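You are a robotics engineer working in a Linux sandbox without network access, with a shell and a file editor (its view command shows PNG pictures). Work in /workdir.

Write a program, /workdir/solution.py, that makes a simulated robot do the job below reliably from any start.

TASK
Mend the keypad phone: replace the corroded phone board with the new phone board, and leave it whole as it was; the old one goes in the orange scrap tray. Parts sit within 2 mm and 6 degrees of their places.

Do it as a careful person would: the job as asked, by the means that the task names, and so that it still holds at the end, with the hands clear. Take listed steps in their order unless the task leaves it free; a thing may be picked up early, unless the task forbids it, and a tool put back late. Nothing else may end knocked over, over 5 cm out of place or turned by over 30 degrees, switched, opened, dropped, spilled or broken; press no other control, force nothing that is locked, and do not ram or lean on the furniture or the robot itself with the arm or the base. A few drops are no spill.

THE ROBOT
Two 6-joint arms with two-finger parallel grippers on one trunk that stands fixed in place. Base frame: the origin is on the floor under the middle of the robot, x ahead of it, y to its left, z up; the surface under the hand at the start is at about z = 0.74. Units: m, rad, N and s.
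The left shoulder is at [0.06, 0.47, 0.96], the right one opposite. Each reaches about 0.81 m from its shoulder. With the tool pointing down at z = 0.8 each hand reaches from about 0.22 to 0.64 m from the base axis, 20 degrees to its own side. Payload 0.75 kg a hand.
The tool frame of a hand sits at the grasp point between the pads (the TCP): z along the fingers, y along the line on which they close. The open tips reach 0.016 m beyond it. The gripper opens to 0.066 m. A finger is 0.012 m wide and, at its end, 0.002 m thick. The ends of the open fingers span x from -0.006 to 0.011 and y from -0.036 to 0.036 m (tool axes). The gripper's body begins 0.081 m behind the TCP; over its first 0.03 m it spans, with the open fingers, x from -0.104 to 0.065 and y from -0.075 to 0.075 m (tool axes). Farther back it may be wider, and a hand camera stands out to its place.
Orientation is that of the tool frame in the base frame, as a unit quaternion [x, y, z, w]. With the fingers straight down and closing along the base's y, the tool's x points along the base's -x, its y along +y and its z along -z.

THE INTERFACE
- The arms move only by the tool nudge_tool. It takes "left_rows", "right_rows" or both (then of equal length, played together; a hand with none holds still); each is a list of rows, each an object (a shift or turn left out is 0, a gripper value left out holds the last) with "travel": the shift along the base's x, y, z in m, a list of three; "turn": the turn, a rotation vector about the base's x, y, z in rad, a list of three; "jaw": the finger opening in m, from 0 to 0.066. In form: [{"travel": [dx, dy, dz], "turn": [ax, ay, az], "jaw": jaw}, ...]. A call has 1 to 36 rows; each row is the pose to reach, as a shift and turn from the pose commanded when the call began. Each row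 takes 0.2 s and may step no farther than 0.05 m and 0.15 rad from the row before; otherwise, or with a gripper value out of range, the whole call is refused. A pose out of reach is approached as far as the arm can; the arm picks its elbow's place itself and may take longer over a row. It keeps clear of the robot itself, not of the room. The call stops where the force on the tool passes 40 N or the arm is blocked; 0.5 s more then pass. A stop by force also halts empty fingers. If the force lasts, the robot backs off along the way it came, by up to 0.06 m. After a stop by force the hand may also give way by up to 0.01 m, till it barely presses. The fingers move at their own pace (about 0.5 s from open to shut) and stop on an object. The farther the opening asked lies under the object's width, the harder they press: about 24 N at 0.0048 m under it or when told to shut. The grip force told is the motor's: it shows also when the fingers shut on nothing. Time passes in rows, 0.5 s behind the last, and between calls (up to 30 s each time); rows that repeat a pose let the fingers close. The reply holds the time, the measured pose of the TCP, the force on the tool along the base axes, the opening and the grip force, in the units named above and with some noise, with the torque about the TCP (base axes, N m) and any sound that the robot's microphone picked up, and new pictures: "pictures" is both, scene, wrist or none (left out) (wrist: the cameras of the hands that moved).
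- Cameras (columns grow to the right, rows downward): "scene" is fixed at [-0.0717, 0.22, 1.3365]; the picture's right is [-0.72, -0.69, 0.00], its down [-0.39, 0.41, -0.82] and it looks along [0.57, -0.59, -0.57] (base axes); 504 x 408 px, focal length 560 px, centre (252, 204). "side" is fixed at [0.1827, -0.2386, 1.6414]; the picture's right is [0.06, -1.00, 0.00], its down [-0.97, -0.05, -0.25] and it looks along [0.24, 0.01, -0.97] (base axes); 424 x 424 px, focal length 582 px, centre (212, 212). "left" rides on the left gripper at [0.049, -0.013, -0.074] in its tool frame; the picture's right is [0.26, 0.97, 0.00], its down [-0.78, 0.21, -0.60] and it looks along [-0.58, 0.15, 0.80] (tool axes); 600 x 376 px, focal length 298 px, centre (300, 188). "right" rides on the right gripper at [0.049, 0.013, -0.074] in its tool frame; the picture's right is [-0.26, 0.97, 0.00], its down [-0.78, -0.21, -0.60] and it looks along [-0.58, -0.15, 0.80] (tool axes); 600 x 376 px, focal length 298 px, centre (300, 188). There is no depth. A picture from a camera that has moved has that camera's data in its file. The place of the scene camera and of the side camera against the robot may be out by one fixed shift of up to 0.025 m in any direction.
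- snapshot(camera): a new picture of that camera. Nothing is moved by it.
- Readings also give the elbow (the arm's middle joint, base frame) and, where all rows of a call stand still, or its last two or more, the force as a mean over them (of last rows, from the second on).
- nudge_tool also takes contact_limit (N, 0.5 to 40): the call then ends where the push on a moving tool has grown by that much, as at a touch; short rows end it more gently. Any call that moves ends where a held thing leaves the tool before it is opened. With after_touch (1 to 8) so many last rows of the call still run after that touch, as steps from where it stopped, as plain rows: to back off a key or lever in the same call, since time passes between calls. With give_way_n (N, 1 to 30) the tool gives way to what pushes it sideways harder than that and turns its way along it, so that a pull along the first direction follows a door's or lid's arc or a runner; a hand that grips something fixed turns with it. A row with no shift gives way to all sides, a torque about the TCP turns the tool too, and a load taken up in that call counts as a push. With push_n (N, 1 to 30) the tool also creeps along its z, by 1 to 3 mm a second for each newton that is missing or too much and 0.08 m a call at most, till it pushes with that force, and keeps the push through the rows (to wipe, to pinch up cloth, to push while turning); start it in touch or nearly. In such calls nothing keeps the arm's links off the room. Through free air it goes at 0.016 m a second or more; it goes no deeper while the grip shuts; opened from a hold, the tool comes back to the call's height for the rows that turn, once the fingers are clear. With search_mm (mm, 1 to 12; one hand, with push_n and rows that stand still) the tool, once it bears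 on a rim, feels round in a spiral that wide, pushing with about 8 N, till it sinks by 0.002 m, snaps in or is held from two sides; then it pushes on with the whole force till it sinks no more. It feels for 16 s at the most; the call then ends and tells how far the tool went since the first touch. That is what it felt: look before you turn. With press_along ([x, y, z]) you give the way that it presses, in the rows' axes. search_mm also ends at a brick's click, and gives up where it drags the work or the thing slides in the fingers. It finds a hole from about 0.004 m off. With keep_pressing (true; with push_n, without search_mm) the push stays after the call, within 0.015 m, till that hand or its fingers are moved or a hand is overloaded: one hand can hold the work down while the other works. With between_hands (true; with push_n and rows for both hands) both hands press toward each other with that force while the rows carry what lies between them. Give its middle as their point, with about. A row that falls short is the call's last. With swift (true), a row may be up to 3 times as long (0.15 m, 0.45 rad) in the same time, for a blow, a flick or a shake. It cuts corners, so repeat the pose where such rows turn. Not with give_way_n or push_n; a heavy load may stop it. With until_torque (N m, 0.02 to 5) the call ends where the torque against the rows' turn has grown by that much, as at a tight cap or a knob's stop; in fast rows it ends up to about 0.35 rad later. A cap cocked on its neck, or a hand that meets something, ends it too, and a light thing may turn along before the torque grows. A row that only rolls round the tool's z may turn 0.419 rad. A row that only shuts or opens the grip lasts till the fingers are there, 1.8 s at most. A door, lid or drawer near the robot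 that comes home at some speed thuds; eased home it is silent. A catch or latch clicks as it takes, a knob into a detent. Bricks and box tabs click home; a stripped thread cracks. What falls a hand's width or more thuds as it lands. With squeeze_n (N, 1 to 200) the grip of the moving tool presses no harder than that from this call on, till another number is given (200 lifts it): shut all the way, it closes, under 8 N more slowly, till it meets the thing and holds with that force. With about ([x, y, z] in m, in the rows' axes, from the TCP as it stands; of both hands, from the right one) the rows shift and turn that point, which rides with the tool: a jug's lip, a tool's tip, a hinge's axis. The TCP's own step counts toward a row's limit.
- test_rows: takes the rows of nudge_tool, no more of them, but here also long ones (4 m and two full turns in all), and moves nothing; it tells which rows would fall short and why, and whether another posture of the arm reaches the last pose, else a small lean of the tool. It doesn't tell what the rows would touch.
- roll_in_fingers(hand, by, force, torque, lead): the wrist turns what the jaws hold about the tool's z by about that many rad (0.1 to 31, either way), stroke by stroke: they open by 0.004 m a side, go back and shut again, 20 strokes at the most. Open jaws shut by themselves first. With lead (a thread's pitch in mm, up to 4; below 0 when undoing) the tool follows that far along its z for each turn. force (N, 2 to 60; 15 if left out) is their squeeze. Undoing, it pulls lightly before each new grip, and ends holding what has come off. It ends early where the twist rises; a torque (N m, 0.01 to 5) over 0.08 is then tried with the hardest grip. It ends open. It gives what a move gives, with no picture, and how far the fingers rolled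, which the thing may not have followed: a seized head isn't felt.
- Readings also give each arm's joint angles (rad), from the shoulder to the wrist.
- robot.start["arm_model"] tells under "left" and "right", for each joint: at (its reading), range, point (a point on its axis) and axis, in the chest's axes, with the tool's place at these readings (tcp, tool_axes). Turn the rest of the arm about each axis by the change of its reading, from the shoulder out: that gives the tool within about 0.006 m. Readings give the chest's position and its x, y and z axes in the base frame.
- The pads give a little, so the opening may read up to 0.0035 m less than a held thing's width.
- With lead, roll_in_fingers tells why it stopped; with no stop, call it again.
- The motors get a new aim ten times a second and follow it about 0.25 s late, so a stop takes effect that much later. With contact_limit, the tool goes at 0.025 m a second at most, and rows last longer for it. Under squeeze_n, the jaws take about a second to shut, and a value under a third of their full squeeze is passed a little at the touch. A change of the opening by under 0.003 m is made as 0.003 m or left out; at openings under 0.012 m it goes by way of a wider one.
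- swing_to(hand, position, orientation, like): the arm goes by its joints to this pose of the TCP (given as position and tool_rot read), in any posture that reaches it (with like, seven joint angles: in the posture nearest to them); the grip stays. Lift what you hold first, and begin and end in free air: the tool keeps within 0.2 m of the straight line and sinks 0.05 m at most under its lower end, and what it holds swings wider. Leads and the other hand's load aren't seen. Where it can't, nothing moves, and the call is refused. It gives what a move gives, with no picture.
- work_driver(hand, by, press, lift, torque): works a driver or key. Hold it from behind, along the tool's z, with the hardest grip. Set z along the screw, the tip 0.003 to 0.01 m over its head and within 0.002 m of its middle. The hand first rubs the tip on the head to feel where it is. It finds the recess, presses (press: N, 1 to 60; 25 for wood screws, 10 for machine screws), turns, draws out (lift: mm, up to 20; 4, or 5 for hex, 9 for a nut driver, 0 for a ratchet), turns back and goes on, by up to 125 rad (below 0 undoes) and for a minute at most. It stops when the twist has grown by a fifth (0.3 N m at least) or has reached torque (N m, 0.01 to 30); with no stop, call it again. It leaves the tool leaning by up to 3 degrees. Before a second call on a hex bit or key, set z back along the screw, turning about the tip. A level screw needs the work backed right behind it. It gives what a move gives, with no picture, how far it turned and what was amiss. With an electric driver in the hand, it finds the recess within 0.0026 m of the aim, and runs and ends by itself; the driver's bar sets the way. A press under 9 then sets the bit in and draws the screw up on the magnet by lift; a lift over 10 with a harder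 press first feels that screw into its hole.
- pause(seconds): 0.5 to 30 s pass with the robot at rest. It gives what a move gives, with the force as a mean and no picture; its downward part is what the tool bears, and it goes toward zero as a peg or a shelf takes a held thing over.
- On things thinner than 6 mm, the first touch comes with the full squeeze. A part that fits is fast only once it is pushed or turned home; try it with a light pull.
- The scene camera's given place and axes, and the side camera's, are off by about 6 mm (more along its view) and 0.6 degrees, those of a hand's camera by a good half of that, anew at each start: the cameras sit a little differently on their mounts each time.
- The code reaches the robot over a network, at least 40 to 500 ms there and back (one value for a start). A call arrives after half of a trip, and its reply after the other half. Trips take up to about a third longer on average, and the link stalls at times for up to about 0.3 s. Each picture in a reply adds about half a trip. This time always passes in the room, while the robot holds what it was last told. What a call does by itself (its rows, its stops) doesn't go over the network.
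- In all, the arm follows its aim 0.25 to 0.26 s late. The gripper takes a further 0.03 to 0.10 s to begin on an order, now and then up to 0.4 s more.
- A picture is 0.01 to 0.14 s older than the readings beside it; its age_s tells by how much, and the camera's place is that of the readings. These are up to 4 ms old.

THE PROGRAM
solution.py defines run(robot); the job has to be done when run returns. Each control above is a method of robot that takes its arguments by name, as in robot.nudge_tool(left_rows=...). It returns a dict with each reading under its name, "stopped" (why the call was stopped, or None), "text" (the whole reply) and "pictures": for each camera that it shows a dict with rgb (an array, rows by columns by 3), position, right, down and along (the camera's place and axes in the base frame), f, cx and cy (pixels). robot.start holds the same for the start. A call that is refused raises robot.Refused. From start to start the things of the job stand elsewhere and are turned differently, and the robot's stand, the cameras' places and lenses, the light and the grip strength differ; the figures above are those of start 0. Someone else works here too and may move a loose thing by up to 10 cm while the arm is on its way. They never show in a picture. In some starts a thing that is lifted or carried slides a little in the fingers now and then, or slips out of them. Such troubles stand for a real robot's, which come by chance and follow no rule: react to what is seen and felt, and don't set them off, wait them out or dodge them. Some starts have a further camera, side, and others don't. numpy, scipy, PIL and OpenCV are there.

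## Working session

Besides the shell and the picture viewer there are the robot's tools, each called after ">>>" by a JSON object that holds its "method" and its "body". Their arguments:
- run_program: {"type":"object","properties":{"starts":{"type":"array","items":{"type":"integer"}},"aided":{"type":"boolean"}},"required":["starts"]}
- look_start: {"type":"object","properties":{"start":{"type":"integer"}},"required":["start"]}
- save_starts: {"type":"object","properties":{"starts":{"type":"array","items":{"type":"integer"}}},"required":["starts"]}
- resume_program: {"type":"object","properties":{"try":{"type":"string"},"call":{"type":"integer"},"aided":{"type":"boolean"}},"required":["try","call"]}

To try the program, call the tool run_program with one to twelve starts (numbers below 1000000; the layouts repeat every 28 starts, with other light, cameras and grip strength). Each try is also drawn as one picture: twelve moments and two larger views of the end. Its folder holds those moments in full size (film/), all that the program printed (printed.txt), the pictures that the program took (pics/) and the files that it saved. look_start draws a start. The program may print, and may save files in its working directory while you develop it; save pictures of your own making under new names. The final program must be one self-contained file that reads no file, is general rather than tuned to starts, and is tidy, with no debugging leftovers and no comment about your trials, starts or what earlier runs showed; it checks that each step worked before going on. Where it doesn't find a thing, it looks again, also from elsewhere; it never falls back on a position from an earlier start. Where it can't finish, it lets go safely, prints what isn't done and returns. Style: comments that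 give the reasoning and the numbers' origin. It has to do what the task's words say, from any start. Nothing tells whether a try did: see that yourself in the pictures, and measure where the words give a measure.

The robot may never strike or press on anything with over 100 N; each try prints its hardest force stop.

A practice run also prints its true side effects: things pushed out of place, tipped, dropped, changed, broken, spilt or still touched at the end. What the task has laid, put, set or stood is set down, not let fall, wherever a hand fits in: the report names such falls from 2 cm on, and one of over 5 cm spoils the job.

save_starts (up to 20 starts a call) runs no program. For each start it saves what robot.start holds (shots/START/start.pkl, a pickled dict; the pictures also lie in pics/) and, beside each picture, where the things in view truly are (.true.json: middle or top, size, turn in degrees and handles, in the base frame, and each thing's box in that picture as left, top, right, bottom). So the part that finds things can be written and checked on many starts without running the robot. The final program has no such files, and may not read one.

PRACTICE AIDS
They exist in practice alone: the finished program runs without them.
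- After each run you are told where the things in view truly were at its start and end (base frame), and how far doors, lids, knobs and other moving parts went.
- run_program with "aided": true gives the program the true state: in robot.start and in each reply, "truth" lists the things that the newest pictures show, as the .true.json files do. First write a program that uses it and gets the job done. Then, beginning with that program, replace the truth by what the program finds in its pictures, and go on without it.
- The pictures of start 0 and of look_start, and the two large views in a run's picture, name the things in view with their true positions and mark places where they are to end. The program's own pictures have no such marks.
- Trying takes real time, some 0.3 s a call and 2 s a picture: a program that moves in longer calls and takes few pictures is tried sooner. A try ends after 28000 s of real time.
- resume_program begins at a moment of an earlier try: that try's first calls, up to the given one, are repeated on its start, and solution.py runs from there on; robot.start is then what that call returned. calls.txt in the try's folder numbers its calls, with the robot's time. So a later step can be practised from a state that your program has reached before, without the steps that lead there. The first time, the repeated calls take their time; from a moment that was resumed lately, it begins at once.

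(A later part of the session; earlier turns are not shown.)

```bash
cd /workdir && cat src/job.py
```

```text
# ---------------------------------------------------------------- the job
# Heights over the table for crossing it. The phone, the tallest thing, stands
# 46.6 mm high, and the arm strays up to 4 mm from a path.
CARRY, EMPTY, SEEK, SURVEY = 54 * MM, 70 * MM, 130 * MM, 190 * MM
LOOSE, ROUGH, FINE = spread(3, 6, 8, 3), spread(3, 3, 1.5, 2), spread(2, 1, 0.3, 2)
# From these places of the hand the wrist camera sees the whole of the bench.
OUTLOOKS = ((0.37, -0.15), (0.37, -0.33), (0.37, -0.1), (0.37, -0.42), (0.41, -0.24), (0.33, -0.2), (0.41, -0.02))
# From these shifts of the hand (mm) it sees what lies within 0.12 m.
AROUND = ((0, 0), (-40, 70), (-40, -70), (-100, 0), (60, 0), (-100, 90), (-100, -90), (50, 90), (50, -90))
# A descent that meets something ends at this force (N); friction shows up to 5.
GUARD = 12


def upright(a):
    """The level pose with the same origin and yaw."""
    return pose(a[:3, 3], (0, 0, yaw_of(a)))


class Job(Eyes):
    def __init__(self, robot):
        super().__init__(robot)
        self.old, self.new, self.screen, self.earpiece, self.keypad, self.cover = make_parts()
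        self.on_board = (self.screen, self.earpiece, self.keypad)
        self.phone = Thing("phone", shell_edges(), (-84, 84, 48, 0, 37))
        self.phone.load = {part: part.seat for part in (self.old, *self.on_board, self.cover)}
        self.green = Thing("green rest", rest_edges(GREEN, 100), (-100, 100, 15, 0, 12))
        self.grey = Thing("grey rest", rest_edges(DARK, 100), (-100, 100, 15, 0, 12), tint=(patch(-95, 95, 11, 10), colourless))
        self.blue = Thing("blue rest", rest_edges(BLUE, 62), (-62, 62, 15, 0, 12))
        self.tray = Thing("scrap tray", tray_edges(), (-75, 75, 37.5, 0, 22), tint=(patch(-68, 68, 33, 4), orange))
        self.table = TABLE
        self.leaflet = math.inf
        self.removed, self.fitted = [], []
        self.inspected, self.snapped = None, False
        self.stray = None  # a part that has fallen or was moved, until it is put down again

    # ---- getting about

    def room(self, hand):
        """How far the gripper's body and its load stay from the leaflet, which leans back by 23 degrees."""
        points = carry(hand, block(-62, 108, 75, 97, 97))
        if self.held:
            points = np.r_[points, carry(hand @ self.hand_part, self.held.corners)]
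        return np.min(self.leaflet + 0.42 * (points[:, 2] - self.table) - points[:, 0])

    def lowest(self, hand):
        """The height of the lowest corner of the held part, with the hand at this pose."""
        return carry(hand @ self.hand_part, self.held.corners)[:, 2].min()

    def travel(self, goal, height=EMPTY):
        """Go up, then across to over the goal, so that nothing is swept aside."""
        arm = self.arm
        goal = arm.within_reach(raised(goal, self.table + height - goal[2, 3]))
        if self.held:
            goal = raised(goal, self.table + CARRY - self.lowest(goal))
        goal = arm.within_reach(shifted(goal, (min(self.room(goal), 0), 0, 0)))
        roll = arm.solve(goal)[ROLL]
        rise = goal[2, 3] - arm.hand()[2, 3]
        if self.held:
            rise = max(rise, self.table + CARRY - self.lowest(arm.hand()))
        if rise > 3 * MM:
            arm.move(arm.within_reach(raised(arm.hand(), rise)), pace=0.01)
        if abs(roll - arm.aim[ROLL]) > 1.5:
            # The gripper's body sweeps a circle of 0.13 m, so roll well short of the leaflet.
            arm.move(shifted(arm.hand(), (min(self.leaflet - 0.14 - arm.hand()[0, 3], 0), 0, 0.01)))
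            arm.roll_to(np.clip(roll, -2.9, 2.9))
        if rise < -20 * MM:
            arm.move(arm.within_reach(raised(goal, 20 * MM)))
        arm.move(goal)

    def clear_left_arm(self):
        shift = np.array([0.28, 0.22, 1.0]) - self.robot.start["left_position"]
        rows = [{"travel": (shift * k / 10).tolist()} for k in range(1, 11)]
        self.robot.nudge_tool(left_rows=rows, pictures="none")

    def look_from(self, x, y):
        self.arm.move(self.arm.within_reach(pose((x, y, TABLE + SURVEY))), jaw=OPEN)
        self.look()

    def scan_for(self, thing, height=0.0):
        """Search the newest picture, from high over the table, for a thing that lies along x."""
        thing.pose = pose((0.46, self.arm.hand()[1, 3], self.table + height))
        return self.measure(thing, spread(3, 6, 2, 2), 0.16, 25 * DEG)

    def calibrate(self):
        """Measure the camera's place on the hand, and the hand's true attitude.

        If the hand is turned about z against its reading, the phone seems to
        shift across the way that the hand goes between two pictures.
        """
        mounts, last = [], None
        for place in OUTLOOKS:
            self.look_from(*place)
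            mounts.append(self.measure_mount())
            self.hand_cam = inv(max(mounts, key=lambda fit: fit.hits).pose)
            if not self.scan_for(self.phone):
                continue
            self.level_by_phone()
            now = np.array([complex(*a[:2, 3]) for a in (self.arm.hand(), self.phone.pose)])
            if last is not None:
                went, seemed = now - last
                ratio = went / (went - seemed)
                if abs(went) > 0.08 and abs(abs(ratio) - 1) < 0.04:
                    self.arm.correct((0, 0, np.angle(ratio)))
                    return
            last = now
        raise Mishap("the phone is not found")

    def survey(self):
        missing = {self.phone: 0, self.new: 12 * MM - self.new.bottom, self.grey: 0, self.green: 0, self.tray: 0}
        for place in (None, *OUTLOOKS[2:]):
            if place:
                self.look_from(*place)
            for thing, height in list(missing.items()):
                if self.scan_for(thing, height):
                    thing.pose = upright(thing.pose)
                    del missing[thing]
            if not missing:
                # The leaflet's foot stands 0.102 to 0.125 m behind the middle of the phone.
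                self.leaflet = self.phone.pose[0, 3] + 0.102
                self.blue.pose = self.new.pose @ at_mm(4.5, 0, self.new.bottom / MM - 12)
                return
        raise Mishap("not found: " + ", ".join(thing.name for thing in missing))

    def level_by_phone(self):
        self.level_by(self.phone)
        self.table = self.phone.pose[2, 3]

    def spot(self, thing, doubt, span, turn):
        """Measure a thing. What lies on it may have been moved; in the phone it mostly has not."""
        if thing is self.phone and thing.load and self.measure(thing, doubt, span, turn):
            return True
        return self.measure(thing, doubt, span, turn, without=thing.load)

    def visit(self, thing, stand):
        """Bring the hand to the place that stand gives in a thing's frame, and measure the thing.

        Gives the thing or, if it has tumbled, the form in which it lies.
        """
        form = self.seek(thing) if thing is self.stray else thing
        for _ in range(5):
            expected = form.pose
            self.travel(upright(expected) @ stand(form))
            self.look()
            if not self.spot(form, LOOSE if thing is self.stray else ROUGH, 15 * MM, 8 * DEG):
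                form = self.seek(thing)
            elif np.linalg.norm(gap(expected, form.pose)[:2]) < 15 * MM:
                return form
        raise Mishap(f"the {thing.name} is not seen from near by")

    def seek(self, thing):
        """Look around for a thing that was moved or has fallen; gives the form in which it lies."""
        last, begin = upright(thing.pose), upright(self.arm.hand())
        if isinstance(thing, Part):
            self.stray = thing
            self.arm.jaws(OPEN)
            rounds = [([thing], 30 * DEG, AROUND[:3]), ([thing, *thing.tumbled], math.pi, AROUND)]
        else:
            rounds = [([thing], 30 * DEG, AROUND)]
        for forms, turn, shifts in rounds:
            for shift in shifts:
                self.travel(begin @ at_mm(*shift), SEEK)
                self.look()
                for form in forms:
                    # A part may lie on the table, on a rest or on the phone.
                    for level in (0, 12, 39) if isinstance(form, Part) else (0,):
                        form.pose = raised(last, self.table + level * MM - form.bottom - last[2, 3])
                        if self.spot(form, LOOSE if isinstance(form, Part) else spread(3, 6, 2, 3), 0.12, turn):
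                            return form
        thing.pose = last
        raise Mishap(f"the {thing.name} is not found")

    # ---- taking and setting down

    def facing(self, part):
        """The hand's pose in a part's frame for gripping it.

        That is upright and the usual way round if it can be. Else the hand may
        pitch, which keeps the pads flat and lowers a corner of each finger.
        """
        facings = [part.hold @ at_mm(z=3.5 * abs(pitch) * DEG, yaw=yaw) @ pose(turn=(0, pitch * DEG, 0))
                   for pitch in (0, 10, -10, 20, -20, 30, -30) for yaw in (part.facing, part.facing + math.pi)]
        for facing in sorted(facings, key=lambda facing: -min((part.pose @ facing)[2, 2], math.cos(15 * DEG))):
            goal = part.pose @ facing
            if self.arm.solve(raised(goal, 20 * MM)) is not None and self.room(goal) > 0:
                return facing
        part.use_hold(part.hold_number + 1)
        raise Mishap(f"the {part.name} lies where the hand cannot take it")

    def locate(self, part):
        """Bring the empty hand over a part, wherever it is now, and see that it lies face up."""
        phone = self.phone
        if part in phone.load:
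            part.pose = phone.pose @ phone.load[part]
            self.visit(phone, lambda _: phone.load[part] @ self.facing(part))
            self.level_by_phone()
            part.pose = phone.pose @ phone.load[part]
            if self.measure(part, FINE, 3 * MM, 5 * DEG):
                return
            del phone.load[part]
        for _ in range(5):
            form = self.visit(part, self.facing)
            if form is part:
                return
            self.pick(form, self.facing(form))
            self.set_down(self.open_place(form))
            part.pose = form.pose
            part.pose = self.turn_over(form)
        raise Mishap(f"the {part.name} cannot be turned face up")

    def sight(self, part, span=0.0):
        """Look at a part under the fingers; in the phone, the phone gives its height."""
        self.look()
        if part in self.phone.load:
            spot = inv(self.phone.pose) @ part.pose
            self.measure(self.phone, FINE)
            part.pose = self.phone.pose @ spot
        if not self.measure(part, FINE, span, 5 * DEG):
            raise Mishap(f"the {part.name} is not seen under the fingers")

    def feel_under(self, part):
        """A small part has its height felt: the open fingers sink past it, to what it lies on."""
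        arm = self.arm
        arm.settle(shifted(arm.hand(), np.r_[-arm.arc()[:2] * (part.bottom - 4 * MM), 0]), xy=1 * MM, tries=3)
        arm.sink(3 * MM)
        self.lower(2.2, 18 * MM)
        floor = carry(arm.hand(), block(-4.75, 4.75, arm.width() / MM / 2, 0, 0))[:, 2].min()
        arm.move(raised(arm.hand(), 5 * MM), pace=0.003)
        part.pose = raised(part.pose, floor - part.bottom - part.pose[2, 3])
        self.sight(part, 6 * MM)

    def close_on(self, part, facing):
        arm = self.arm
        for _ in range(5):
            arm.settle(part.pose @ facing, xy=0.6 * MM, z=0.35 * MM)
            arm.relax()
            self.sight(part)
            if np.all(abs(gap(arm.hand(), part.pose @ facing)[:3]) < (1.2 * MM, 0.7 * MM, 0.5 * MM)):
                break
        arm.jaws(0, squeeze_n=part.squeeze)
        if not self.grips(part):
            raise Blocked(f"the fingers did not close on the {part.name}")
        self.held, self.hand_part = part, inv(arm.hand()) @ part.pose

    def grip(self, part, facing):
        """Come down on a part that the hand is over, and close the fingers on it."""
        arm, hover = self.arm, part.top + 4 * MM
        arm.move(part.pose @ facing @ pose((0, 0, hover + 2 * MM)), jaw=part.width + 9 * MM, pace=0.01, contact_limit=GUARD)
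        self.sight(part, 3 * MM)
        arm.settle(part.pose @ facing @ pose((0, 0, hover)), xy=1 * MM)
        if part.small and part not in self.phone.load:
            self.feel_under(part)
        arm.move(part.pose @ facing @ at_mm(z=1.5), pace=0.003)
        self.close_on(part, facing)

    def pick(self, part, facing, squarely=False):
        """Grip a part and lift it off its guides. If the fingers find no room, the next try is with another hold."""
        arm = self.arm
        try:
            self.grip(part, facing)
        except Blocked:
            if part not in self.phone.load:
                part.use_hold(part.hold_number + 1)
            raise
        for _ in range(3 * squarely):
            # Met by one finger first, a part rocks on its rails; let go, it lies flat again.
            lying = part.pose
            self.look()
            if abs(turn_of(inv(lying) @ part.pose)[0]) < 1.3 * DEG:
                break
            part.pose, self.held = lying, None
            arm.jaws(part.width + 6 * MM)
            self.sight(part, 3 * MM)
            self.close_on(part, facing)
        self.draw_out(part)
        start = arm.hand()
        for height in (4 * MM, 8 * MM):
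            arm.move(raised(start, height), pace=0.002)
        for host in (self.phone, self.green, self.grey, self.blue):
            host.load.pop(part, None)

    def draw_out(self, part):
        """The shell stands free over the holder's plate, so a fallen part may lie partly under it."""
        x, y, z = carry(inv(self.phone.pose) @ part.pose, part.corners).T / MM
        if z.max() < 26 and x.min() < 70 and x.max() > -70 and abs(y).min() < 30:
            way = self.phone.pose[:3, 1] * np.sign(y.mean()) * (32 - abs(y).min()) * MM
            self.arm.move(raised(shifted(self.arm.hand(), way), 2 * MM), pace=0.004)

    def lower(self, force, most):
        """Sink on until something bears the hand; in free air the arm shows up to 1.6 N."""
        for _ in range(round(most / (1.5 * MM))):
            if self.arm.bearing() > force:
                return
            self.arm.deepen(1.5 * MM)
        raise Mishap("the hand meets nothing where it should")

    def let_go(self):
        """Open and rise. Opened by 7 mm in the tray, the fingers' sloping backs would wedge in it."""
        part, self.held = self.held, None
        part.pose = self.arm.hand() @ self.hand_part
        self.arm.relax()
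        self.arm.jaws(part.width + (3.5 if part is self.old else 9) * MM)
        part.use_hold(0)
        self.arm.move(raised(self.arm.hand(), part.top + 8 * MM), pace=0.003)

    def bringing(self, place):
        """The hand's pose that brings its load to a place, leaning by 8 degrees at most."""
        goal = place @ inv(self.hand_part)
< truncated lines 310-355 >
...urn @ at_mm(end, 0, form.bottom / MM + 3.5) @ pose(turn=(0, 32 * DEG, 0))
        arm.move(raised(form.pose @ turn @ at_mm(end), 25 * MM))
        arm.move(raised(form.pose @ facing, 25 * MM))
        self.sight(form, 9 * MM)
        self.grip(form, facing)
        floor, goal = self.lowest(arm.hand()), upright(arm.hand()) @ pose(turn=(0, -44 * DEG, 0))
        goal = raised(goal, floor - self.lowest(goal))
        arm.move(raised(arm.hand(), goal[2, 3] + 12 * MM - arm.hand()[2, 3]), pace=0.01)
        arm.move(raised(goal, 10 * MM))
        arm.move(raised(goal, 4 * MM), pace=0.003)
        arm.sink(2 * MM)
        self.lower(2.2, 20 * MM)
        stands = arm.hand()[2, 3] - floor
        for _ in range(round(stands / (12 * MM))):
            arm.send([arm.aim], touching=True, squeeze_n=3)
            arm.slide(-across[:3, 0] * 8 * MM)
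        self.let_go()
        arm.move(raised(arm.hand(), 20 * MM))
        arm.move(raised(upright(arm.hand()), 20 * MM))
        return shifted(upright(arm.hand()), np.r_[-across[:2, 0] * stands / 2, floor + 3 * MM - arm.hand()[2, 3]])

    def in_tray(self, part):
        """The tray's floor measures about 140 x 68 inside its walls of 18."""
        if not self.spot(self.tray, ROUGH, 15 * MM, 8 * DEG):
            return False
        return np.all(abs(carry(inv(self.tray.pose) @ part.pose, part.corners)) < (76 * MM, 38 * MM, 24 * MM))

    def lay_aside(self, part):
        """Set the held part down on its rest; the old board goes in the tray."""
        # The host, the place along it and the height of what bears the part (mm).
        host, x, level = {self.cover: (self.green, -10, 12), self.keypad: (self.grey, -50, 12),
                          self.earpiece: (None, 0, 0), self.screen: (self.grey, 25, 12),
                          self.old: (self.tray, -4.5, 4), self.new: (self.blue, -4.5, 12)}[part]
        if host:
            spot = at_mm(x, 0, level - part.bottom / MM)
            # A held board hides what is under it, so that is viewed from aside.
            aside = at_mm(-30, 55) if part in (self.old, self.new) else np.eye(4)
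            self.visit(host, lambda _: spot @ at_mm(yaw=-yaw_of(self.hand_part)) @ aside)
            self.set_down(upright(host.pose) @ spot)
        else:
            self.set_down(self.bare_place(part))
        if part is self.old:
            self.travel(self.arm.hand())
        self.look()
        if not self.measure(part, ROUGH, 8 * MM, 5 * DEG) or (part is self.old and not self.in_tray(part)):
            raise Mishap(f"the {part.name} is not where it was set down")
        if host:
            host.load[part] = inv(upright(host.pose)) @ part.pose
        self.stray = None

    def remove(self, part):
        """Take a part out of the phone and lay it aside."""
        if not self.held:
            self.locate(part)
            if part is self.old and part not in self.phone.load and self.in_tray(part):
                self.stray = None
                return
            self.pick(part, self.facing(part))
            self.look()
        self.lay_aside(part)

    # ---- fitting

    def home(self, part):
        """Where a part belongs in the phone. The board, which has play, guides two of them."""
        if part in (self.screen, self.earpiece):
            return self.phone.load[self.new] @ inv(self.new.seat) @ part.seat
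        return part.seat

    def seated(self, part):
        """Whether a part is down in its guides; seen from one end of the phone, it reads up to 1.4 mm aside."""
        off = inv(self.phone.pose @ self.home(part)) @ part.pose
        proud = np.max(carry(off, part.corners)[:, 2] - part.corners[:, 2])
        if self.held is self.new:
            proud -= 1.5 * MM  # a finger may land on the shell's rim when the board is already on its pins
        return proud < part.proud and np.all(abs(off[:2, 3]) < (1.3 if self.held else 2) * MM)

    def inspect(self, facing):
        """With the hand empty, measure the shell and each part in it from one end.

        A part that does not lie in its seat no longer counts as fitted.
        """
        phone = self.phone
        self.visit(phone, lambda _: at_mm(yaw=facing) @ at_mm(-40))
        self.measure(phone, spread(1, 1, 1, 1), without=phone.load)
        self.level_by_phone()
        astray = []
        for part in [self.cover] if self.cover in phone.load else list(phone.load):
            part.pose = phone.pose @ (self.home(part) if part in self.fitted else phone.load[part])
            eye = (inv(phone.pose) @ self.camera())[:3, 3]
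            above = [carry(spot, other.corners) for other, spot in phone.load.items() if part is self.new is not other]
            edges = moved(uncovered(moved(part.edges, self.home(part)), eye, above), inv(self.home(part)))
            fit = self.match(part, edges, part.pose, spread(2, 0.3, 0.3, 2) if above else spread(2, 1, 2, 2), 3 * MM, 3 * DEG)
            if fit:
                part.pose = self.camera() @ fit.pose
                phone.load[part] = inv(phone.pose) @ part.pose
            if part in self.fitted and not above and not (fit and self.seated(part)):
                self.fitted.remove(part)
                astray.append(part.name)
        if astray:
            raise Mishap("not in its seat: " + ", ".join(astray))
        self.inspected = facing

    def study_pins(self):
        """Measure the empty shell from where the board will be held.

        The board hides nearly all of it, so the readings have to lead it in;
        in the same posture they repeat to 0.3 mm.
        """
        self.arm.move(raised(self.phone.pose @ self.new.seat @ at_mm(yaw=self.new.facing), 11 * MM), pace=0.01)
        self.look()
        if not self.measure(self.phone, spread(1, 1, 0.2, 0.5)):
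            raise Mishap("the empty shell is not seen")

    def see_seat(self, part):
        phone = self.phone
        self.look()
        if part is self.new:
            fit = self.match(phone, self.edges_of(phone), phone.pose, spread(0.4, 0.4, 0.1, 0.2))
            seen = fit is not None
        else:
            seen = self.measure(phone, FINE, without=(phone,) if part in (self.screen, self.earpiece) else ())
        if not seen:
            raise Mishap(f"the seat of the {part.name} is not seen")

    def line_up(self, part, bias):
        """Hold the part 2 mm over its guides, on the arc that leads into them; gives its height."""
        arm = self.arm
        for _ in range(5):
            self.see_seat(part)
            arc = arm.arc()
            entry = self.phone.pose @ self.home(part) @ at_mm(*bias, part.guides / MM)
            off = gap(entry, part.pose)
            if np.all(abs(np.r_[off[:2] - arc[:2] * off[2], off[2:]]) < (0.5 * MM, 0.5 * MM, 3.5 * MM, *[1 * DEG] * 3)):
                break
            goal = shifted(entry, arc * 2 * MM) @ inv(self.hand_part)
            arm.settle(goal, xy=1.5 * MM, turn=0.45 * DEG, along=arc, tries=4)
            arm.settle(goal, xy=0.3 * MM, z=1 * MM, turn=0.9 * DEG, along=arc)
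        return gap(entry, arm.hand() @ self.hand_part)[2]

    def check_grip(self, part):
        """A part that has slid or turned in the fingers has to be taken anew."""
        part_hand = inv(self.hand_part)
        ends = carry(part_hand, block(-4.75, 4.75, part.width / MM / 2, 0, 0))
        turn = np.linalg.norm(turn_of(at_mm(yaw=part.facing) @ part_hand))
        if ends[:, 2].min() < -part.slack or turn > 6 * DEG or abs(part_hand[0, 3]) > 5 * MM:
            raise Mishap(f"the {part.name} has shifted in the fingers")

    def goes_in(self, part, bias):
        """Lower the part on its seat. If it stops on a guide, slide it toward the middle."""
        arm = self.arm
        arm.sink(self.line_up(part, bias) + 1.5 * MM)
        for attempt in range(4):
            self.lower(3.5, 18 * MM)
            self.see_seat(part)
            if self.seated(part):
                return True
            # Friction under the part takes up to 2 mm of the aim.
            miss = gap(part.pose, self.phone.pose @ self.home(part) @ at_mm(*bias))[:2]
            if attempt < 3:
                arm.slide(miss * (1 + (0.5 + 0.7 * attempt) * MM / np.linalg.norm(miss)))
        return False

    def insert(self, part):
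        arm, phone = self.arm, self.phone
        self.check_grip(part)
        if part is self.new:
            self.travel(phone.pose @ part.seat @ inv(self.hand_part))
        else:
            self.visit(phone, lambda _: self.home(part) @ inv(self.hand_part))
        self.check_grip(part)
        arm.move(raised(phone.pose @ self.home(part) @ inv(self.hand_part), part.guides + 5 * MM), pace=0.004)
        # The keypad's edge passes close by a bar of the board that has no lead-in.
        # So the board is pushed to the far end of its play, and the keypad is aimed short.
        aim = (-0.4 * (part is self.keypad), 0)
        for bias in ((0, 0), (0, 0), (-0.8, 0), (0.8, 0), (0, 0.8), (0, -0.8)):
            if self.goes_in(part, np.add(aim, bias)):
                break
            clear = (phone.pose @ self.home(part))[2, 3] + part.bottom + part.guides + 4 * MM
            arm.move(raised(arm.hand(), max(clear - self.lowest(arm.hand()), 4 * MM)), pace=0.002)
            self.check_grip(part)
        else:
            raise Mishap(f"the {part.name} does not go into its seat")
        if part is self.new:
            arm.slide(phone.pose[:3, 0] * 2.5 * MM)
        self.let_go()
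        phone.load[part] = inv(phone.pose) @ part.pose

    def fit(self, part):
        """Bring a part to its seat in the phone, and see that it lies there."""
        if self.inspected != part.facing:
            self.inspect(part.facing)
        if part is self.new and part not in self.phone.load:
            self.study_pins()
        self.locate(part)
        self.pick(part, self.facing(part), squarely=True)
        self.look()
        self.insert(part)
        self.fitted.append(part)
        self.stray = None
        self.inspect(part.facing)

    def snap_home(self, cover):
        """Press with the shut fingers on the bridge between the cover's windows, clear of the keys.

        Such tabs take 6 to 24 N, and between the fingers the cover slides from 19 N on.
        """
        arm = self.arm
        if self.inspected is None:
            self.inspect(cover.facing)
        bridge = at_mm(-2, 0, cover.top / MM)
        arm.move(raised(cover.pose @ bridge, 14 * MM), jaw=12 * MM, pace=0.01)
        self.sight(cover, 3 * MM)
        arm.jaws(3 * MM)
        arm.settle(shifted(cover.pose @ bridge, arm.arc() * 3 * MM), xy=0.8 * MM, along=arm.arc())
        arm.sink(4 * MM)
        self.lower(3.5, 15 * MM)
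        arm.sounds.clear()
        for _ in range(24):
            arm.press(1.5 * MM)
            if arm.sounds or arm.bearing() > 24:
                break
        self.snapped = bool(arm.sounds)
        arm.move(raised(arm.hand(), 15 * MM), pace=0.003)
        if not self.snapped:
            # It comes off again, so that what lies under it is seen. The earpiece's
            # height does not show in a picture, so that is put in anew.
            self.removed.remove(cover)
            self.fitted = [part for part in self.fitted if part not in (cover, self.earpiece)]
            raise Mishap("the front cover does not snap home")

    # ---- the steps, and what to do when one fails

    def next_step(self):
        """The parts come out from the top down, and go back in from the bottom up."""
        for part in (self.cover, self.keypad, self.earpiece, self.screen, self.old):
            if part not in self.removed:
                return self.remove, part
        for part in (self.new, *self.on_board, self.cover):
            if part not in self.fitted:
                return self.fit, part
        return None if self.snapped else (self.snap_home, self.cover)

    def recover(self, action, part):
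        """Get ready to try again. A part on its way in goes back to its rest for a new grip."""
        arm = self.arm
        self.inspected = None
        arm.relax()
        if self.held and not self.grips(self.held):
            print(f"the {part.name} has slipped out of the fingers")
            part.pose, self.stray, self.held = arm.hand() @ self.hand_part, part, None
            part.use_hold(0)
        if self.held in part.tumbled:
            self.set_down(self.open_place(self.held))
            part.pose = arm.hand()
        if not self.held:
            if action != self.snap_home:
                arm.jaws(max(arm.width(), min(arm.width(), part.width) + 3.5 * MM))
            self.travel(upright(arm.hand()))
        if action == self.fit and part in (self.held, self.stray):
            self.remove(part)

    def bring(self, action, part):
        failures = 0
        while True:
            try:
                if failures:
                    self.recover(action, part)
                    if self.next_step() != (action, part):
                        return
                action(part)
                if action == self.remove:
                    self.removed.append(part)
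                return
            except Mishap as mishap:
                print(mishap)
                failures += 1
                if failures == 8:
                    raise

    def prepare(self):
        self.clear_left_arm()
        self.calibrate()
        self.survey()

    def work(self):
        """Eleven steps do the job; the others are for parts that have to be put in again."""
        self.prepare()
        for _ in range(24):
            step = self.next_step()
            if step is None:
                return
            self.bring(*step)

    def withdraw(self):
        """Set down what the hand still holds, and go up, clear of the work."""
        arm = self.arm
        arm.relax()
        if self.held and self.grips(self.held):
            try:
                self.lay_aside(self.held)
            except Mishap:
                if self.held:
                    self.lower(2.2, 0.15)
                    self.let_go()
        self.held = None
        self.travel(arm.hand(), SEEK)

    def undone(self):
        parts = (self.new, *self.on_board, self.cover)
        notes = [f"the {part.name} is not in the phone" for part in parts
                 if part not in self.fitted and (part in self.removed or part is self.new)]
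        if self.old not in self.removed:
            notes.append("the old board is not in the scrap tray")
        if self.cover in self.fitted and not self.snapped:
            notes.append("the front cover is not snapped home")
        return notes


def run(robot):
    job = Job(robot)
    for action in (job.work, job.withdraw):
        try:
            action()
        except (Mishap, robot.Refused) as trouble:
            print("Stopped:", trouble)
    notes = job.undone()
    print("Not done: " + "; ".join(notes) if notes else "The phone is mended and the old board is in the tray.")
```

```bash
cd /workdir && cat dev_run.py dev_x.py
```

```text
# ======== dev wrapper
import pickle,sys,traceback,os,time
np.set_printoptions(suppress=True,linewidth=200,precision=2)
OUT=open('out.txt','w')
def say(*a): print(*a,file=OUT,flush=True)
def s6(T):
    s=six(T) if np.ndim(T)==2 else T
    return '[%s|%s]'%(' '.join('%.1f'%v for v in s[:3]*1e3),' '.join('%.1f'%v for v in s[3:]/DEG))
class Rec:
    def __init__(s,robot): s.r=robot;s.start=robot.start;s.Refused=robot.Refused;s.log=[];s.n0=0;s.pic=None
    def __getattr__(s,n):
        def f(*a,**k):
            drop=n=='nudge_tool' and J and J.held and K-1 in DROPS and 'right_rows' in k and np.linalg.norm(k['right_rows'][-1]['travel'][:2])>0.05
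            if drop:
                d=DROPS.pop(K-1)*MM;rows=k['right_rows'];end=np.array(rows[-1]['travel']);u=min(d/np.linalg.norm(end),1);m=max(1,round(u*(len(rows)-2)))
                tu=np.array(rows[-1]['turn']);new=[dict(travel=(end*u*(j+1)/m).tolist(),turn=(tu*u*(j+1)/m).tolist()) for j in range(m)]
                new+=[dict(travel=(end*f).tolist(),turn=(tu*f).tolist(),jaw=min(J.held.width+8*MM,OPEN)) for f in np.minimum(u+np.array([1,2,2,2])*0.025/np.linalg.norm(end),1)]
                say('DROP',J.held.name,d);k['right_rows']=new;r=s.r.nudge_tool(**k);s.log.append((n,k,{}))
                k=dict(right_rows=[dict(jaw=0.0)]*3,pictures='none')
            r=getattr(s.r,n)(*a,**k)
            if drop: r['stopped']='dropped for practice'
            s.log.append((n,k,{a:b for a,b in r.items() if a!='pictures'}))
            if r.get('pictures'): s.pic=r['pictures']
            if r.get('heard') or r.get('stopped'): say('   !!',s.n0+len(s.log),r.get('heard'),r.get('stopped'))
            return r
        return f
SHOTS=[];J=None
def N(): return J.robot.n0+len(J.robot.log)
def chain():
    f=sys._getframe(2);o=[]
    while f:
        n=f.f_code.co_name
        if n in('bring','run'):break
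        if n=='<lambda>' or n=='<genexpr>': f=f.f_back;continue
        if not n.startswith('w_'):o.append(n)
        f=f.f_back
    return '<'.join(o[:3])
def wrap(cls,name):
    def deco(g):
        orig=getattr(cls,name)
        def w_(s,*a,**k): return g(orig,s,*a,**k)
        setattr(cls,name,w_)
    return deco
_V=View.__init__
def w_init(s,p):
    _V(s,p)
    if J is not None: SHOTS.append(dict(tag=chain(),pic=dict(p,rgb=np.array(p['rgb'])),hand=J.arm.hand(),read=J.arm.read(),w=J.arm.width(),hand_cam=J.hand_cam,call=N(),fits=[],gain=J.gain))
View.__init__=w_init
FITS=[]
@wrap(Eyes,'accepts')
def w_acc(o,s,th,f,sp):
    r=o(s,th,f,sp);FITS.append((f,r));return r
@wrap(Eyes,'match')
def w_match(o,s,th,edges,guess,*a,**k):
    FITS.clear();t=time.process_time();r=o(s,th,edges,guess,*a,**k)
    f=r or max((f for f,_ in FITS),key=lambda f:f.hits*f.share);T=s.camera()@f.pose
    SHOTS[-1]['fits'].append((edges.astype(np.float32),f.pose,np.packbits(s.view.hidden)));SHOTS[-1]['gain']=s.gain
    say('  #%d c%d %s %s %d %.2f'%(len(SHOTS)-1,N(),chain(),th.name,f.hits,f.share),'' if r else 'BAD','d',s6(inv(guess)@T),'hand',s6(np.r_[carry(inv(T),s.arm.hand()[:3,3]),turn_of(inv(T)@s.arm.hand()@at_mm(yaw=math.pi*(s.arm.hand()[0,0]*T[0,0]<0)))]),'sd',s6(f.doubt),'%.1fs'%(time.process_time()-t))
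    return r
@wrap(Eyes,'measure_mount')
def w_mm(o,s):
    f=o(s);say('  mount',f.hits,s6(HAND_CAM@f.pose));return f
@wrap(Arm,'settle')
def w_settle(o,s,goal,*a,**k):
    n=N();e=gap(goal,s.hand());r=o(s,goal,*a,**k);say('    settle %d calls'%(N()-n),s6(e),'->',s6(gap(goal,s.hand())),'b %.1f'%s.bearing());return r
@wrap(Arm,'move')
def w_move(o,s,goal,*a,**k):
    e=gap(s.hand(),goal);r=o(s,goal,*a,**k);say('    move c%d'%N(),chain(),s6(e),'err',s6(gap(goal,s.hand())),'b %.1f w %.1f'%(s.bearing(),s.width()*1e3));return r
@wrap(Arm,'sink')
def w_sink(o,s,d):
    h=s.hand();r=o(s,d);say('    sink c%d %.1f'%(N(),d*1e3),s6(gap(h,s.hand())),'b %.1f'%s.bearing());return r
@wrap(Arm,'jaws')
def w_jaws(o,s,*a,**k):
    h=s.hand();r=o(s,*a,**k);say('    jaws c%d'%N(),s6(gap(h,s.hand())),'w %.1f g %.1f b %.1f'%(s.width()*1e3,s.reply['right_grasp_force'],s.bearing()));return r
@wrap(Arm,'press')
def w_press(o,s,d):
    h=s.hand();r=o(s,d);say('    press c%d'%N(),s6(gap(h,s.hand())),'b %.1f'%s.bearing());return r
@wrap(Arm,'deepen')
def w_deepen(o,s,d):
    h=s.hand();r=o(s,d);say('    deepen c%d'%N(),s6(gap(h,s.hand())),'b %.1f'%s.bearing());return r
@wrap(Arm,'slide')
def w_rub(o,s,d):
    h=s.hand();r=o(s,d);say('    slide c%d'%N(),d[:2]*1e3,s6(gap(h,s.hand())),'b %.1f'%s.bearing());return r
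@wrap(Arm,'correct')
def w_corr(o,s,t):
    o(s,t)
    if t[2]: say('  YAW %.2f'%(t[2]/DEG))
@wrap(Job,'see_seat')
def w_off(o,s,part):
    r=o(s,part)
    if s.held: say('  OFF c%d'%N(),part.name,s6(inv(s.phone.pose@s.home(part))@part.pose),'b %.1f'%s.arm.bearing())
@wrap(Job,'feel_under')
def w_feel(o,s,part):
    z=part.pose[2,3];o(s,part);say('  FELT %.1f'%((part.pose[2,3]-z)*1e3),part.name)
@wrap(Job,'seated')
def w_seated(o,s,part):
    r=o(s,part);off=inv(s.phone.pose@s.home(part))@part.pose
    say('  SEATED',r,'held' if s.held else 'free','%.2f'%(1e3*np.max(carry(off,part.corners)[:,2]-part.corners[:,2])),part.name,s6(off));return r
_print=print
def print(*a,**k):
    if 'file' not in k: say('PRINT c%d'%N(),*a)
    _print(*[str(x)[:90] for x in a],**k)
def checkpoint(k):
    st={a:(b.pose,{p.name:v for p,v in b.load.items()}) if isinstance(b,Thing) else [p.name for p in b] if isinstance(b,list) else b for a,b in vars(J).items() if a not in('robot','arm','view','held','on_board','stray')}
    pickle.dump(dict(k=k,n=N(),st=st,aim=J.arm.aim,var=J.arm.aim_variance,lean=J.arm.lean.as_rotvec(),model=J.robot.start['arm_model'],q=J.arm.joints(),clock=J.arm.reply['clock']),open('cp%d.pkl'%k,'wb'))
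    say('CHECKPOINT',k,'call',N())
def restore(robot):
    import glob
    q=np.array(robot.start['right_joint angles'])[JOINTS];best=None
    for f in sorted(glob.glob('/workdir/runs/*/cp*.pkl')):
        c=pickle.load(open(f,'rb'));d=abs(c['q']-q).max()+abs(c['clock']-robot.start['clock'])*1e-5
        if best is None or d<=best[0]: best=d,c,f
    say('restore',best[2],best[0]);return best[1]
_run=run;K=0;CP=None
@wrap(Job,'__init__')
def w_jinit(o,s,robot):
    global J
    o(s,robot);J=s
@wrap(Job,'prepare')
def w_prepare(o,s):
    c=CP
    if not c: return o(s)
    names={t.name:t for t in vars(J).values() if isinstance(t,Thing)}
    for a,b in c['st'].items():
        t=getattr(J,a,None)
        if isinstance(t,Thing): t.pose=b[0];t.load={names[n]:v for n,v in b[1].items()}
        else: setattr(J,a,[names[n] for n in b] if isinstance(b,list) else b)
    J.arm.aim=c['aim'];J.arm.aim_variance=c['var'];J.arm.lean=Rotation.from_rotvec(c['lean'])
class Halt(Exception): pass
@wrap(Job,'bring')
def w_bring(o,s,action,part):
    global K
    if not J.held: J.arm.relax();checkpoint(K)
    if K>=STOP: J.withdraw();raise Halt()
    say('STEP',K,part.name);K+=1
    return o(s,action,part)
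def run(robot):
    global K,CP
    rec=Rec(robot);t0=time.time()
    if robot.start['clock']>1:
        CP=restore(robot);robot.start['arm_model']=CP['model'];rec.n0=CP['n'];K=CP['k']
    try: _run(rec)
    except Halt: pass
    except Exception as e:
        say(traceback.format_exc());print('CRASH',repr(e)[:200])
    finally:
        print('calls',N(),'pics',len(SHOTS),'%ds'%(time.time()-t0))
        pickle.dump(SHOTS,open('shots.pkl','wb'));pickle.dump(rec.log,open('log.pkl','wb'))
STOP=99
DROPS={}   # step -> distance (mm) into the first long carry at which the jaws are opened, to practise recovery
def w_work(s):
    s.prepare()
    for part in (s.earpiece,s.screen,s.keypad):
        try:
            say('STEP',99,part.name)
            s.locate(part);s.pick(part,s.facing(part));s.look()
            s.set_down(s.open_place(part))
            P=s.turn_over(part)
            for sh in ((0,0),(-40,30),(40,-30)):
                s.travel(upright(P)@at_mm(*sh));s.look()
            s.travel(upright(P),SEEK);s.look()
            s.arm.move(raised(upright(P),12*MM));s.look()
        except Mishap as e: print(e);return

Job.work=w_work
```

```bash
cd /workdir && sed -n 300,365p src/job.py; ls runs | tail -30; cat tools/o.sh tools/s.sh; cat tools/ov.py
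```

```text
        part, self.held = self.held, None
        part.pose = self.arm.hand() @ self.hand_part
        self.arm.relax()
        self.arm.jaws(part.width + (3.5 if part is self.old else 9) * MM)
        part.use_hold(0)
        self.arm.move(raised(self.arm.hand(), part.top + 8 * MM), pace=0.003)

    def bringing(self, place):
        """The hand's pose that brings its load to a place, leaning by 8 degrees at most."""
        goal = place @ inv(self.hand_part)
        lean = np.cross(goal[:3, 2], (0, 0, 1))
        goal = shifted(goal, np.r_[0, 0, 0, lean * (1 - 8 * DEG / max(np.linalg.norm(lean), 8 * DEG))])
        return shifted(goal, (min(self.room(goal), 0), 0, 0))

    def set_down(self, place):
        """Carry the held part to a place, and lower it by feel."""
        arm = self.arm
        goal = arm.within_reach(raised(self.bringing(place), 10 * MM))
        goal = raised(goal, place[2, 3] + self.held.bottom - self.lowest(goal))
        self.travel(goal)
        arm.move(shifted(goal, arm.arc() * 9 * MM), pace=0.01, contact_limit=GUARD)
        arm.settle(shifted(goal, arm.arc() * 4 * MM), xy=1 * MM, turn=1 * DEG, along=arm.arc())
        arm.sink(3 * MM)
        self.lower(2.2, 30 * MM)
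        self.let_go()

    def bare_place(self, part):
        """A place on the table near the phone, with room for the fingers around it."""
        def clearance(place):
            things = (self.phone, self.green, self.grey, self.tray, self.new)
            return min(np.linalg.norm((abs(carry(inv(t.pose), place[:3, 3])) - abs(t.corners).max(0))[:2].clip(0))
                       for t in things)
        places = [upright(self.phone.pose) @ at_mm(x, y, -part.bottom / MM)
                  for x in (-110, -135, -160) for y in (-40, -65, 40, 65, -90, 90)]
        return max(places, key=lambda place: min(clearance(place), 24 * MM))

    def open_place(self, part):
        """A place on the bare strip along the table's front, whose edge is 0.2 m from the phone's middle.

        The part comes to lie across it, the way round that keeps the hand's camera on the left.
        """
        along = self.hand_part[0, 0] > 0 or abs(self.hand_part[0, 0]) < 0.5
        return upright(self.phone.pose) @ at_mm(-145, -60, -part.bottom / MM, yaw=(-90 if along else 90) * DEG)

    def turn_over(self, form):
        """Tip a part that lies in the open place to the left; gives about where it then lies.

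        It is gripped with the hand pitched one way and set on its edge with the hand
        pitched the other; the gripper's body then just clears the things on the bench.
        Those 76 degrees tip the earpiece. A flat part is leant on over its edge, turning in the light grip.
        """
        arm = self.arm
        across = upright(self.phone.pose) @ at_mm(yaw=-90 * DEG)
        turn = at_mm(yaw=0 if (inv(across) @ form.pose)[0, 0] > 0 else math.pi)
        end = max(carry(inv(turn), form.corners)[:, 0].max() / MM - 7, 0)
        facing = turn @ at_mm(end, 0, form.bottom / MM + 3.5) @ pose(turn=(0, 32 * DEG, 0))
        arm.move(raised(form.pose @ turn @ at_mm(end), 25 * MM))
        arm.move(raised(form.pose @ facing, 25 * MM))
        self.sight(form, 9 * MM)
        self.grip(form, facing)
        floor, goal = self.lowest(arm.hand()), upright(arm.hand()) @ pose(turn=(0, -44 * DEG, 0))
        goal = raised(goal, floor - self.lowest(goal))
        arm.move(raised(arm.hand(), goal[2, 3] + 12 * MM - arm.hand()[2, 3]), pace=0.01)
        arm.move(raised(goal, 10 * MM))
        arm.move(raised(goal, 4 * MM), pace=0.003)
        arm.sink(2 * MM)
021_start1
021_start2
021_start3
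021_start4
022_start1
022_start2
022_start3
022_start4
023_start10
023_start5
023_start6
023_start7
023_start8
023_start9
024_start11
024_start12
024_start13
024_start14
024_start15
024_start16
024_start17
024_start18
025_start0
025_start13
025_start16
025_start2
025_start6
025_start8
026_start13
027_start13
#!/bin/bash
# tools/o.sh RUN [from-pattern] : compact log
f=$(ls -d /workdir/runs/$1*/ | head -1)out.txt
sed -n "/${2:-.}/,\$p" $f | sed 's/ sd \[.*//; s/-\?\b0\.0\b/0/g' | grep -v '^  File\|^    [a-z_A-Z.]*(\|^    [~^]\|^    raise\|^    self' | cut -c1-170
#!/bin/bash
# summary of runs
for d in /workdir/runs/$1*/; do echo "== $(basename $d)"; grep 'STEP\|!!\|PRINT\|SEATED\|YAW\|FELT\|DROP' $d/out.txt | sed 's/-\?\b0\.0\b/0/g' | awk '/STEP/{printf "\n%s%s:",$2,$3;next} /SEATED True free/{if($0!~/cover|board/ && 1){printf " f%.1f",$4;next}} /SEATED/{sub(/ *SEATED /,"");sub(/True/,"T");sub(/False/,"F");sub(/held /,"");sub(/(new board|screen|earpiece|keypad|front cover) /,"");printf " %s;",$0;next} {sub(/^ */,"");printf " <%s>",substr($0,1,70)}'; echo; done
"python3 tools/ov.py RUN cols scale idx... : pictures with the fitted models"
from lib import *
S=load(sys.argv[1]);sc=float(sys.argv[3]);ims=[]
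for i in sys.argv[4:]:
    s=S[int(i)];v=mkview(s);v.rgb=v.rgb.clip(0,255)
    items=[]
    im=cv2.resize((255*(v.rgb/255)**.8).astype(np.uint8),None,fx=sc,fy=sc,interpolation=cv2.INTER_CUBIC if sc>1 else cv2.INTER_AREA)
    for f in s['fits']:
        v=mkview(s,f);idx,pl,n,fo,c=v.find_edges(f[0].astype(float),f[1],2)
        if len(idx)==0: continue
        px=v.project(carry(f[1],pl));m=fo-np.sum(n*px,1)
        for p,mm,cc in zip(px,m,c): cv2.circle(im,(int(p[0]*sc),int(p[1]*sc)),1,(0,255,0) if abs(mm)<1 and cc>2.7 else (255,0,255),-1)
    cv2.putText(im,'%s %s'%(i,s['tag']),(3,14),0,.5,(255,255,0));ims.append(im)
save('/workdir/view/a.png',tile(ims,int(sys.argv[2])))
```

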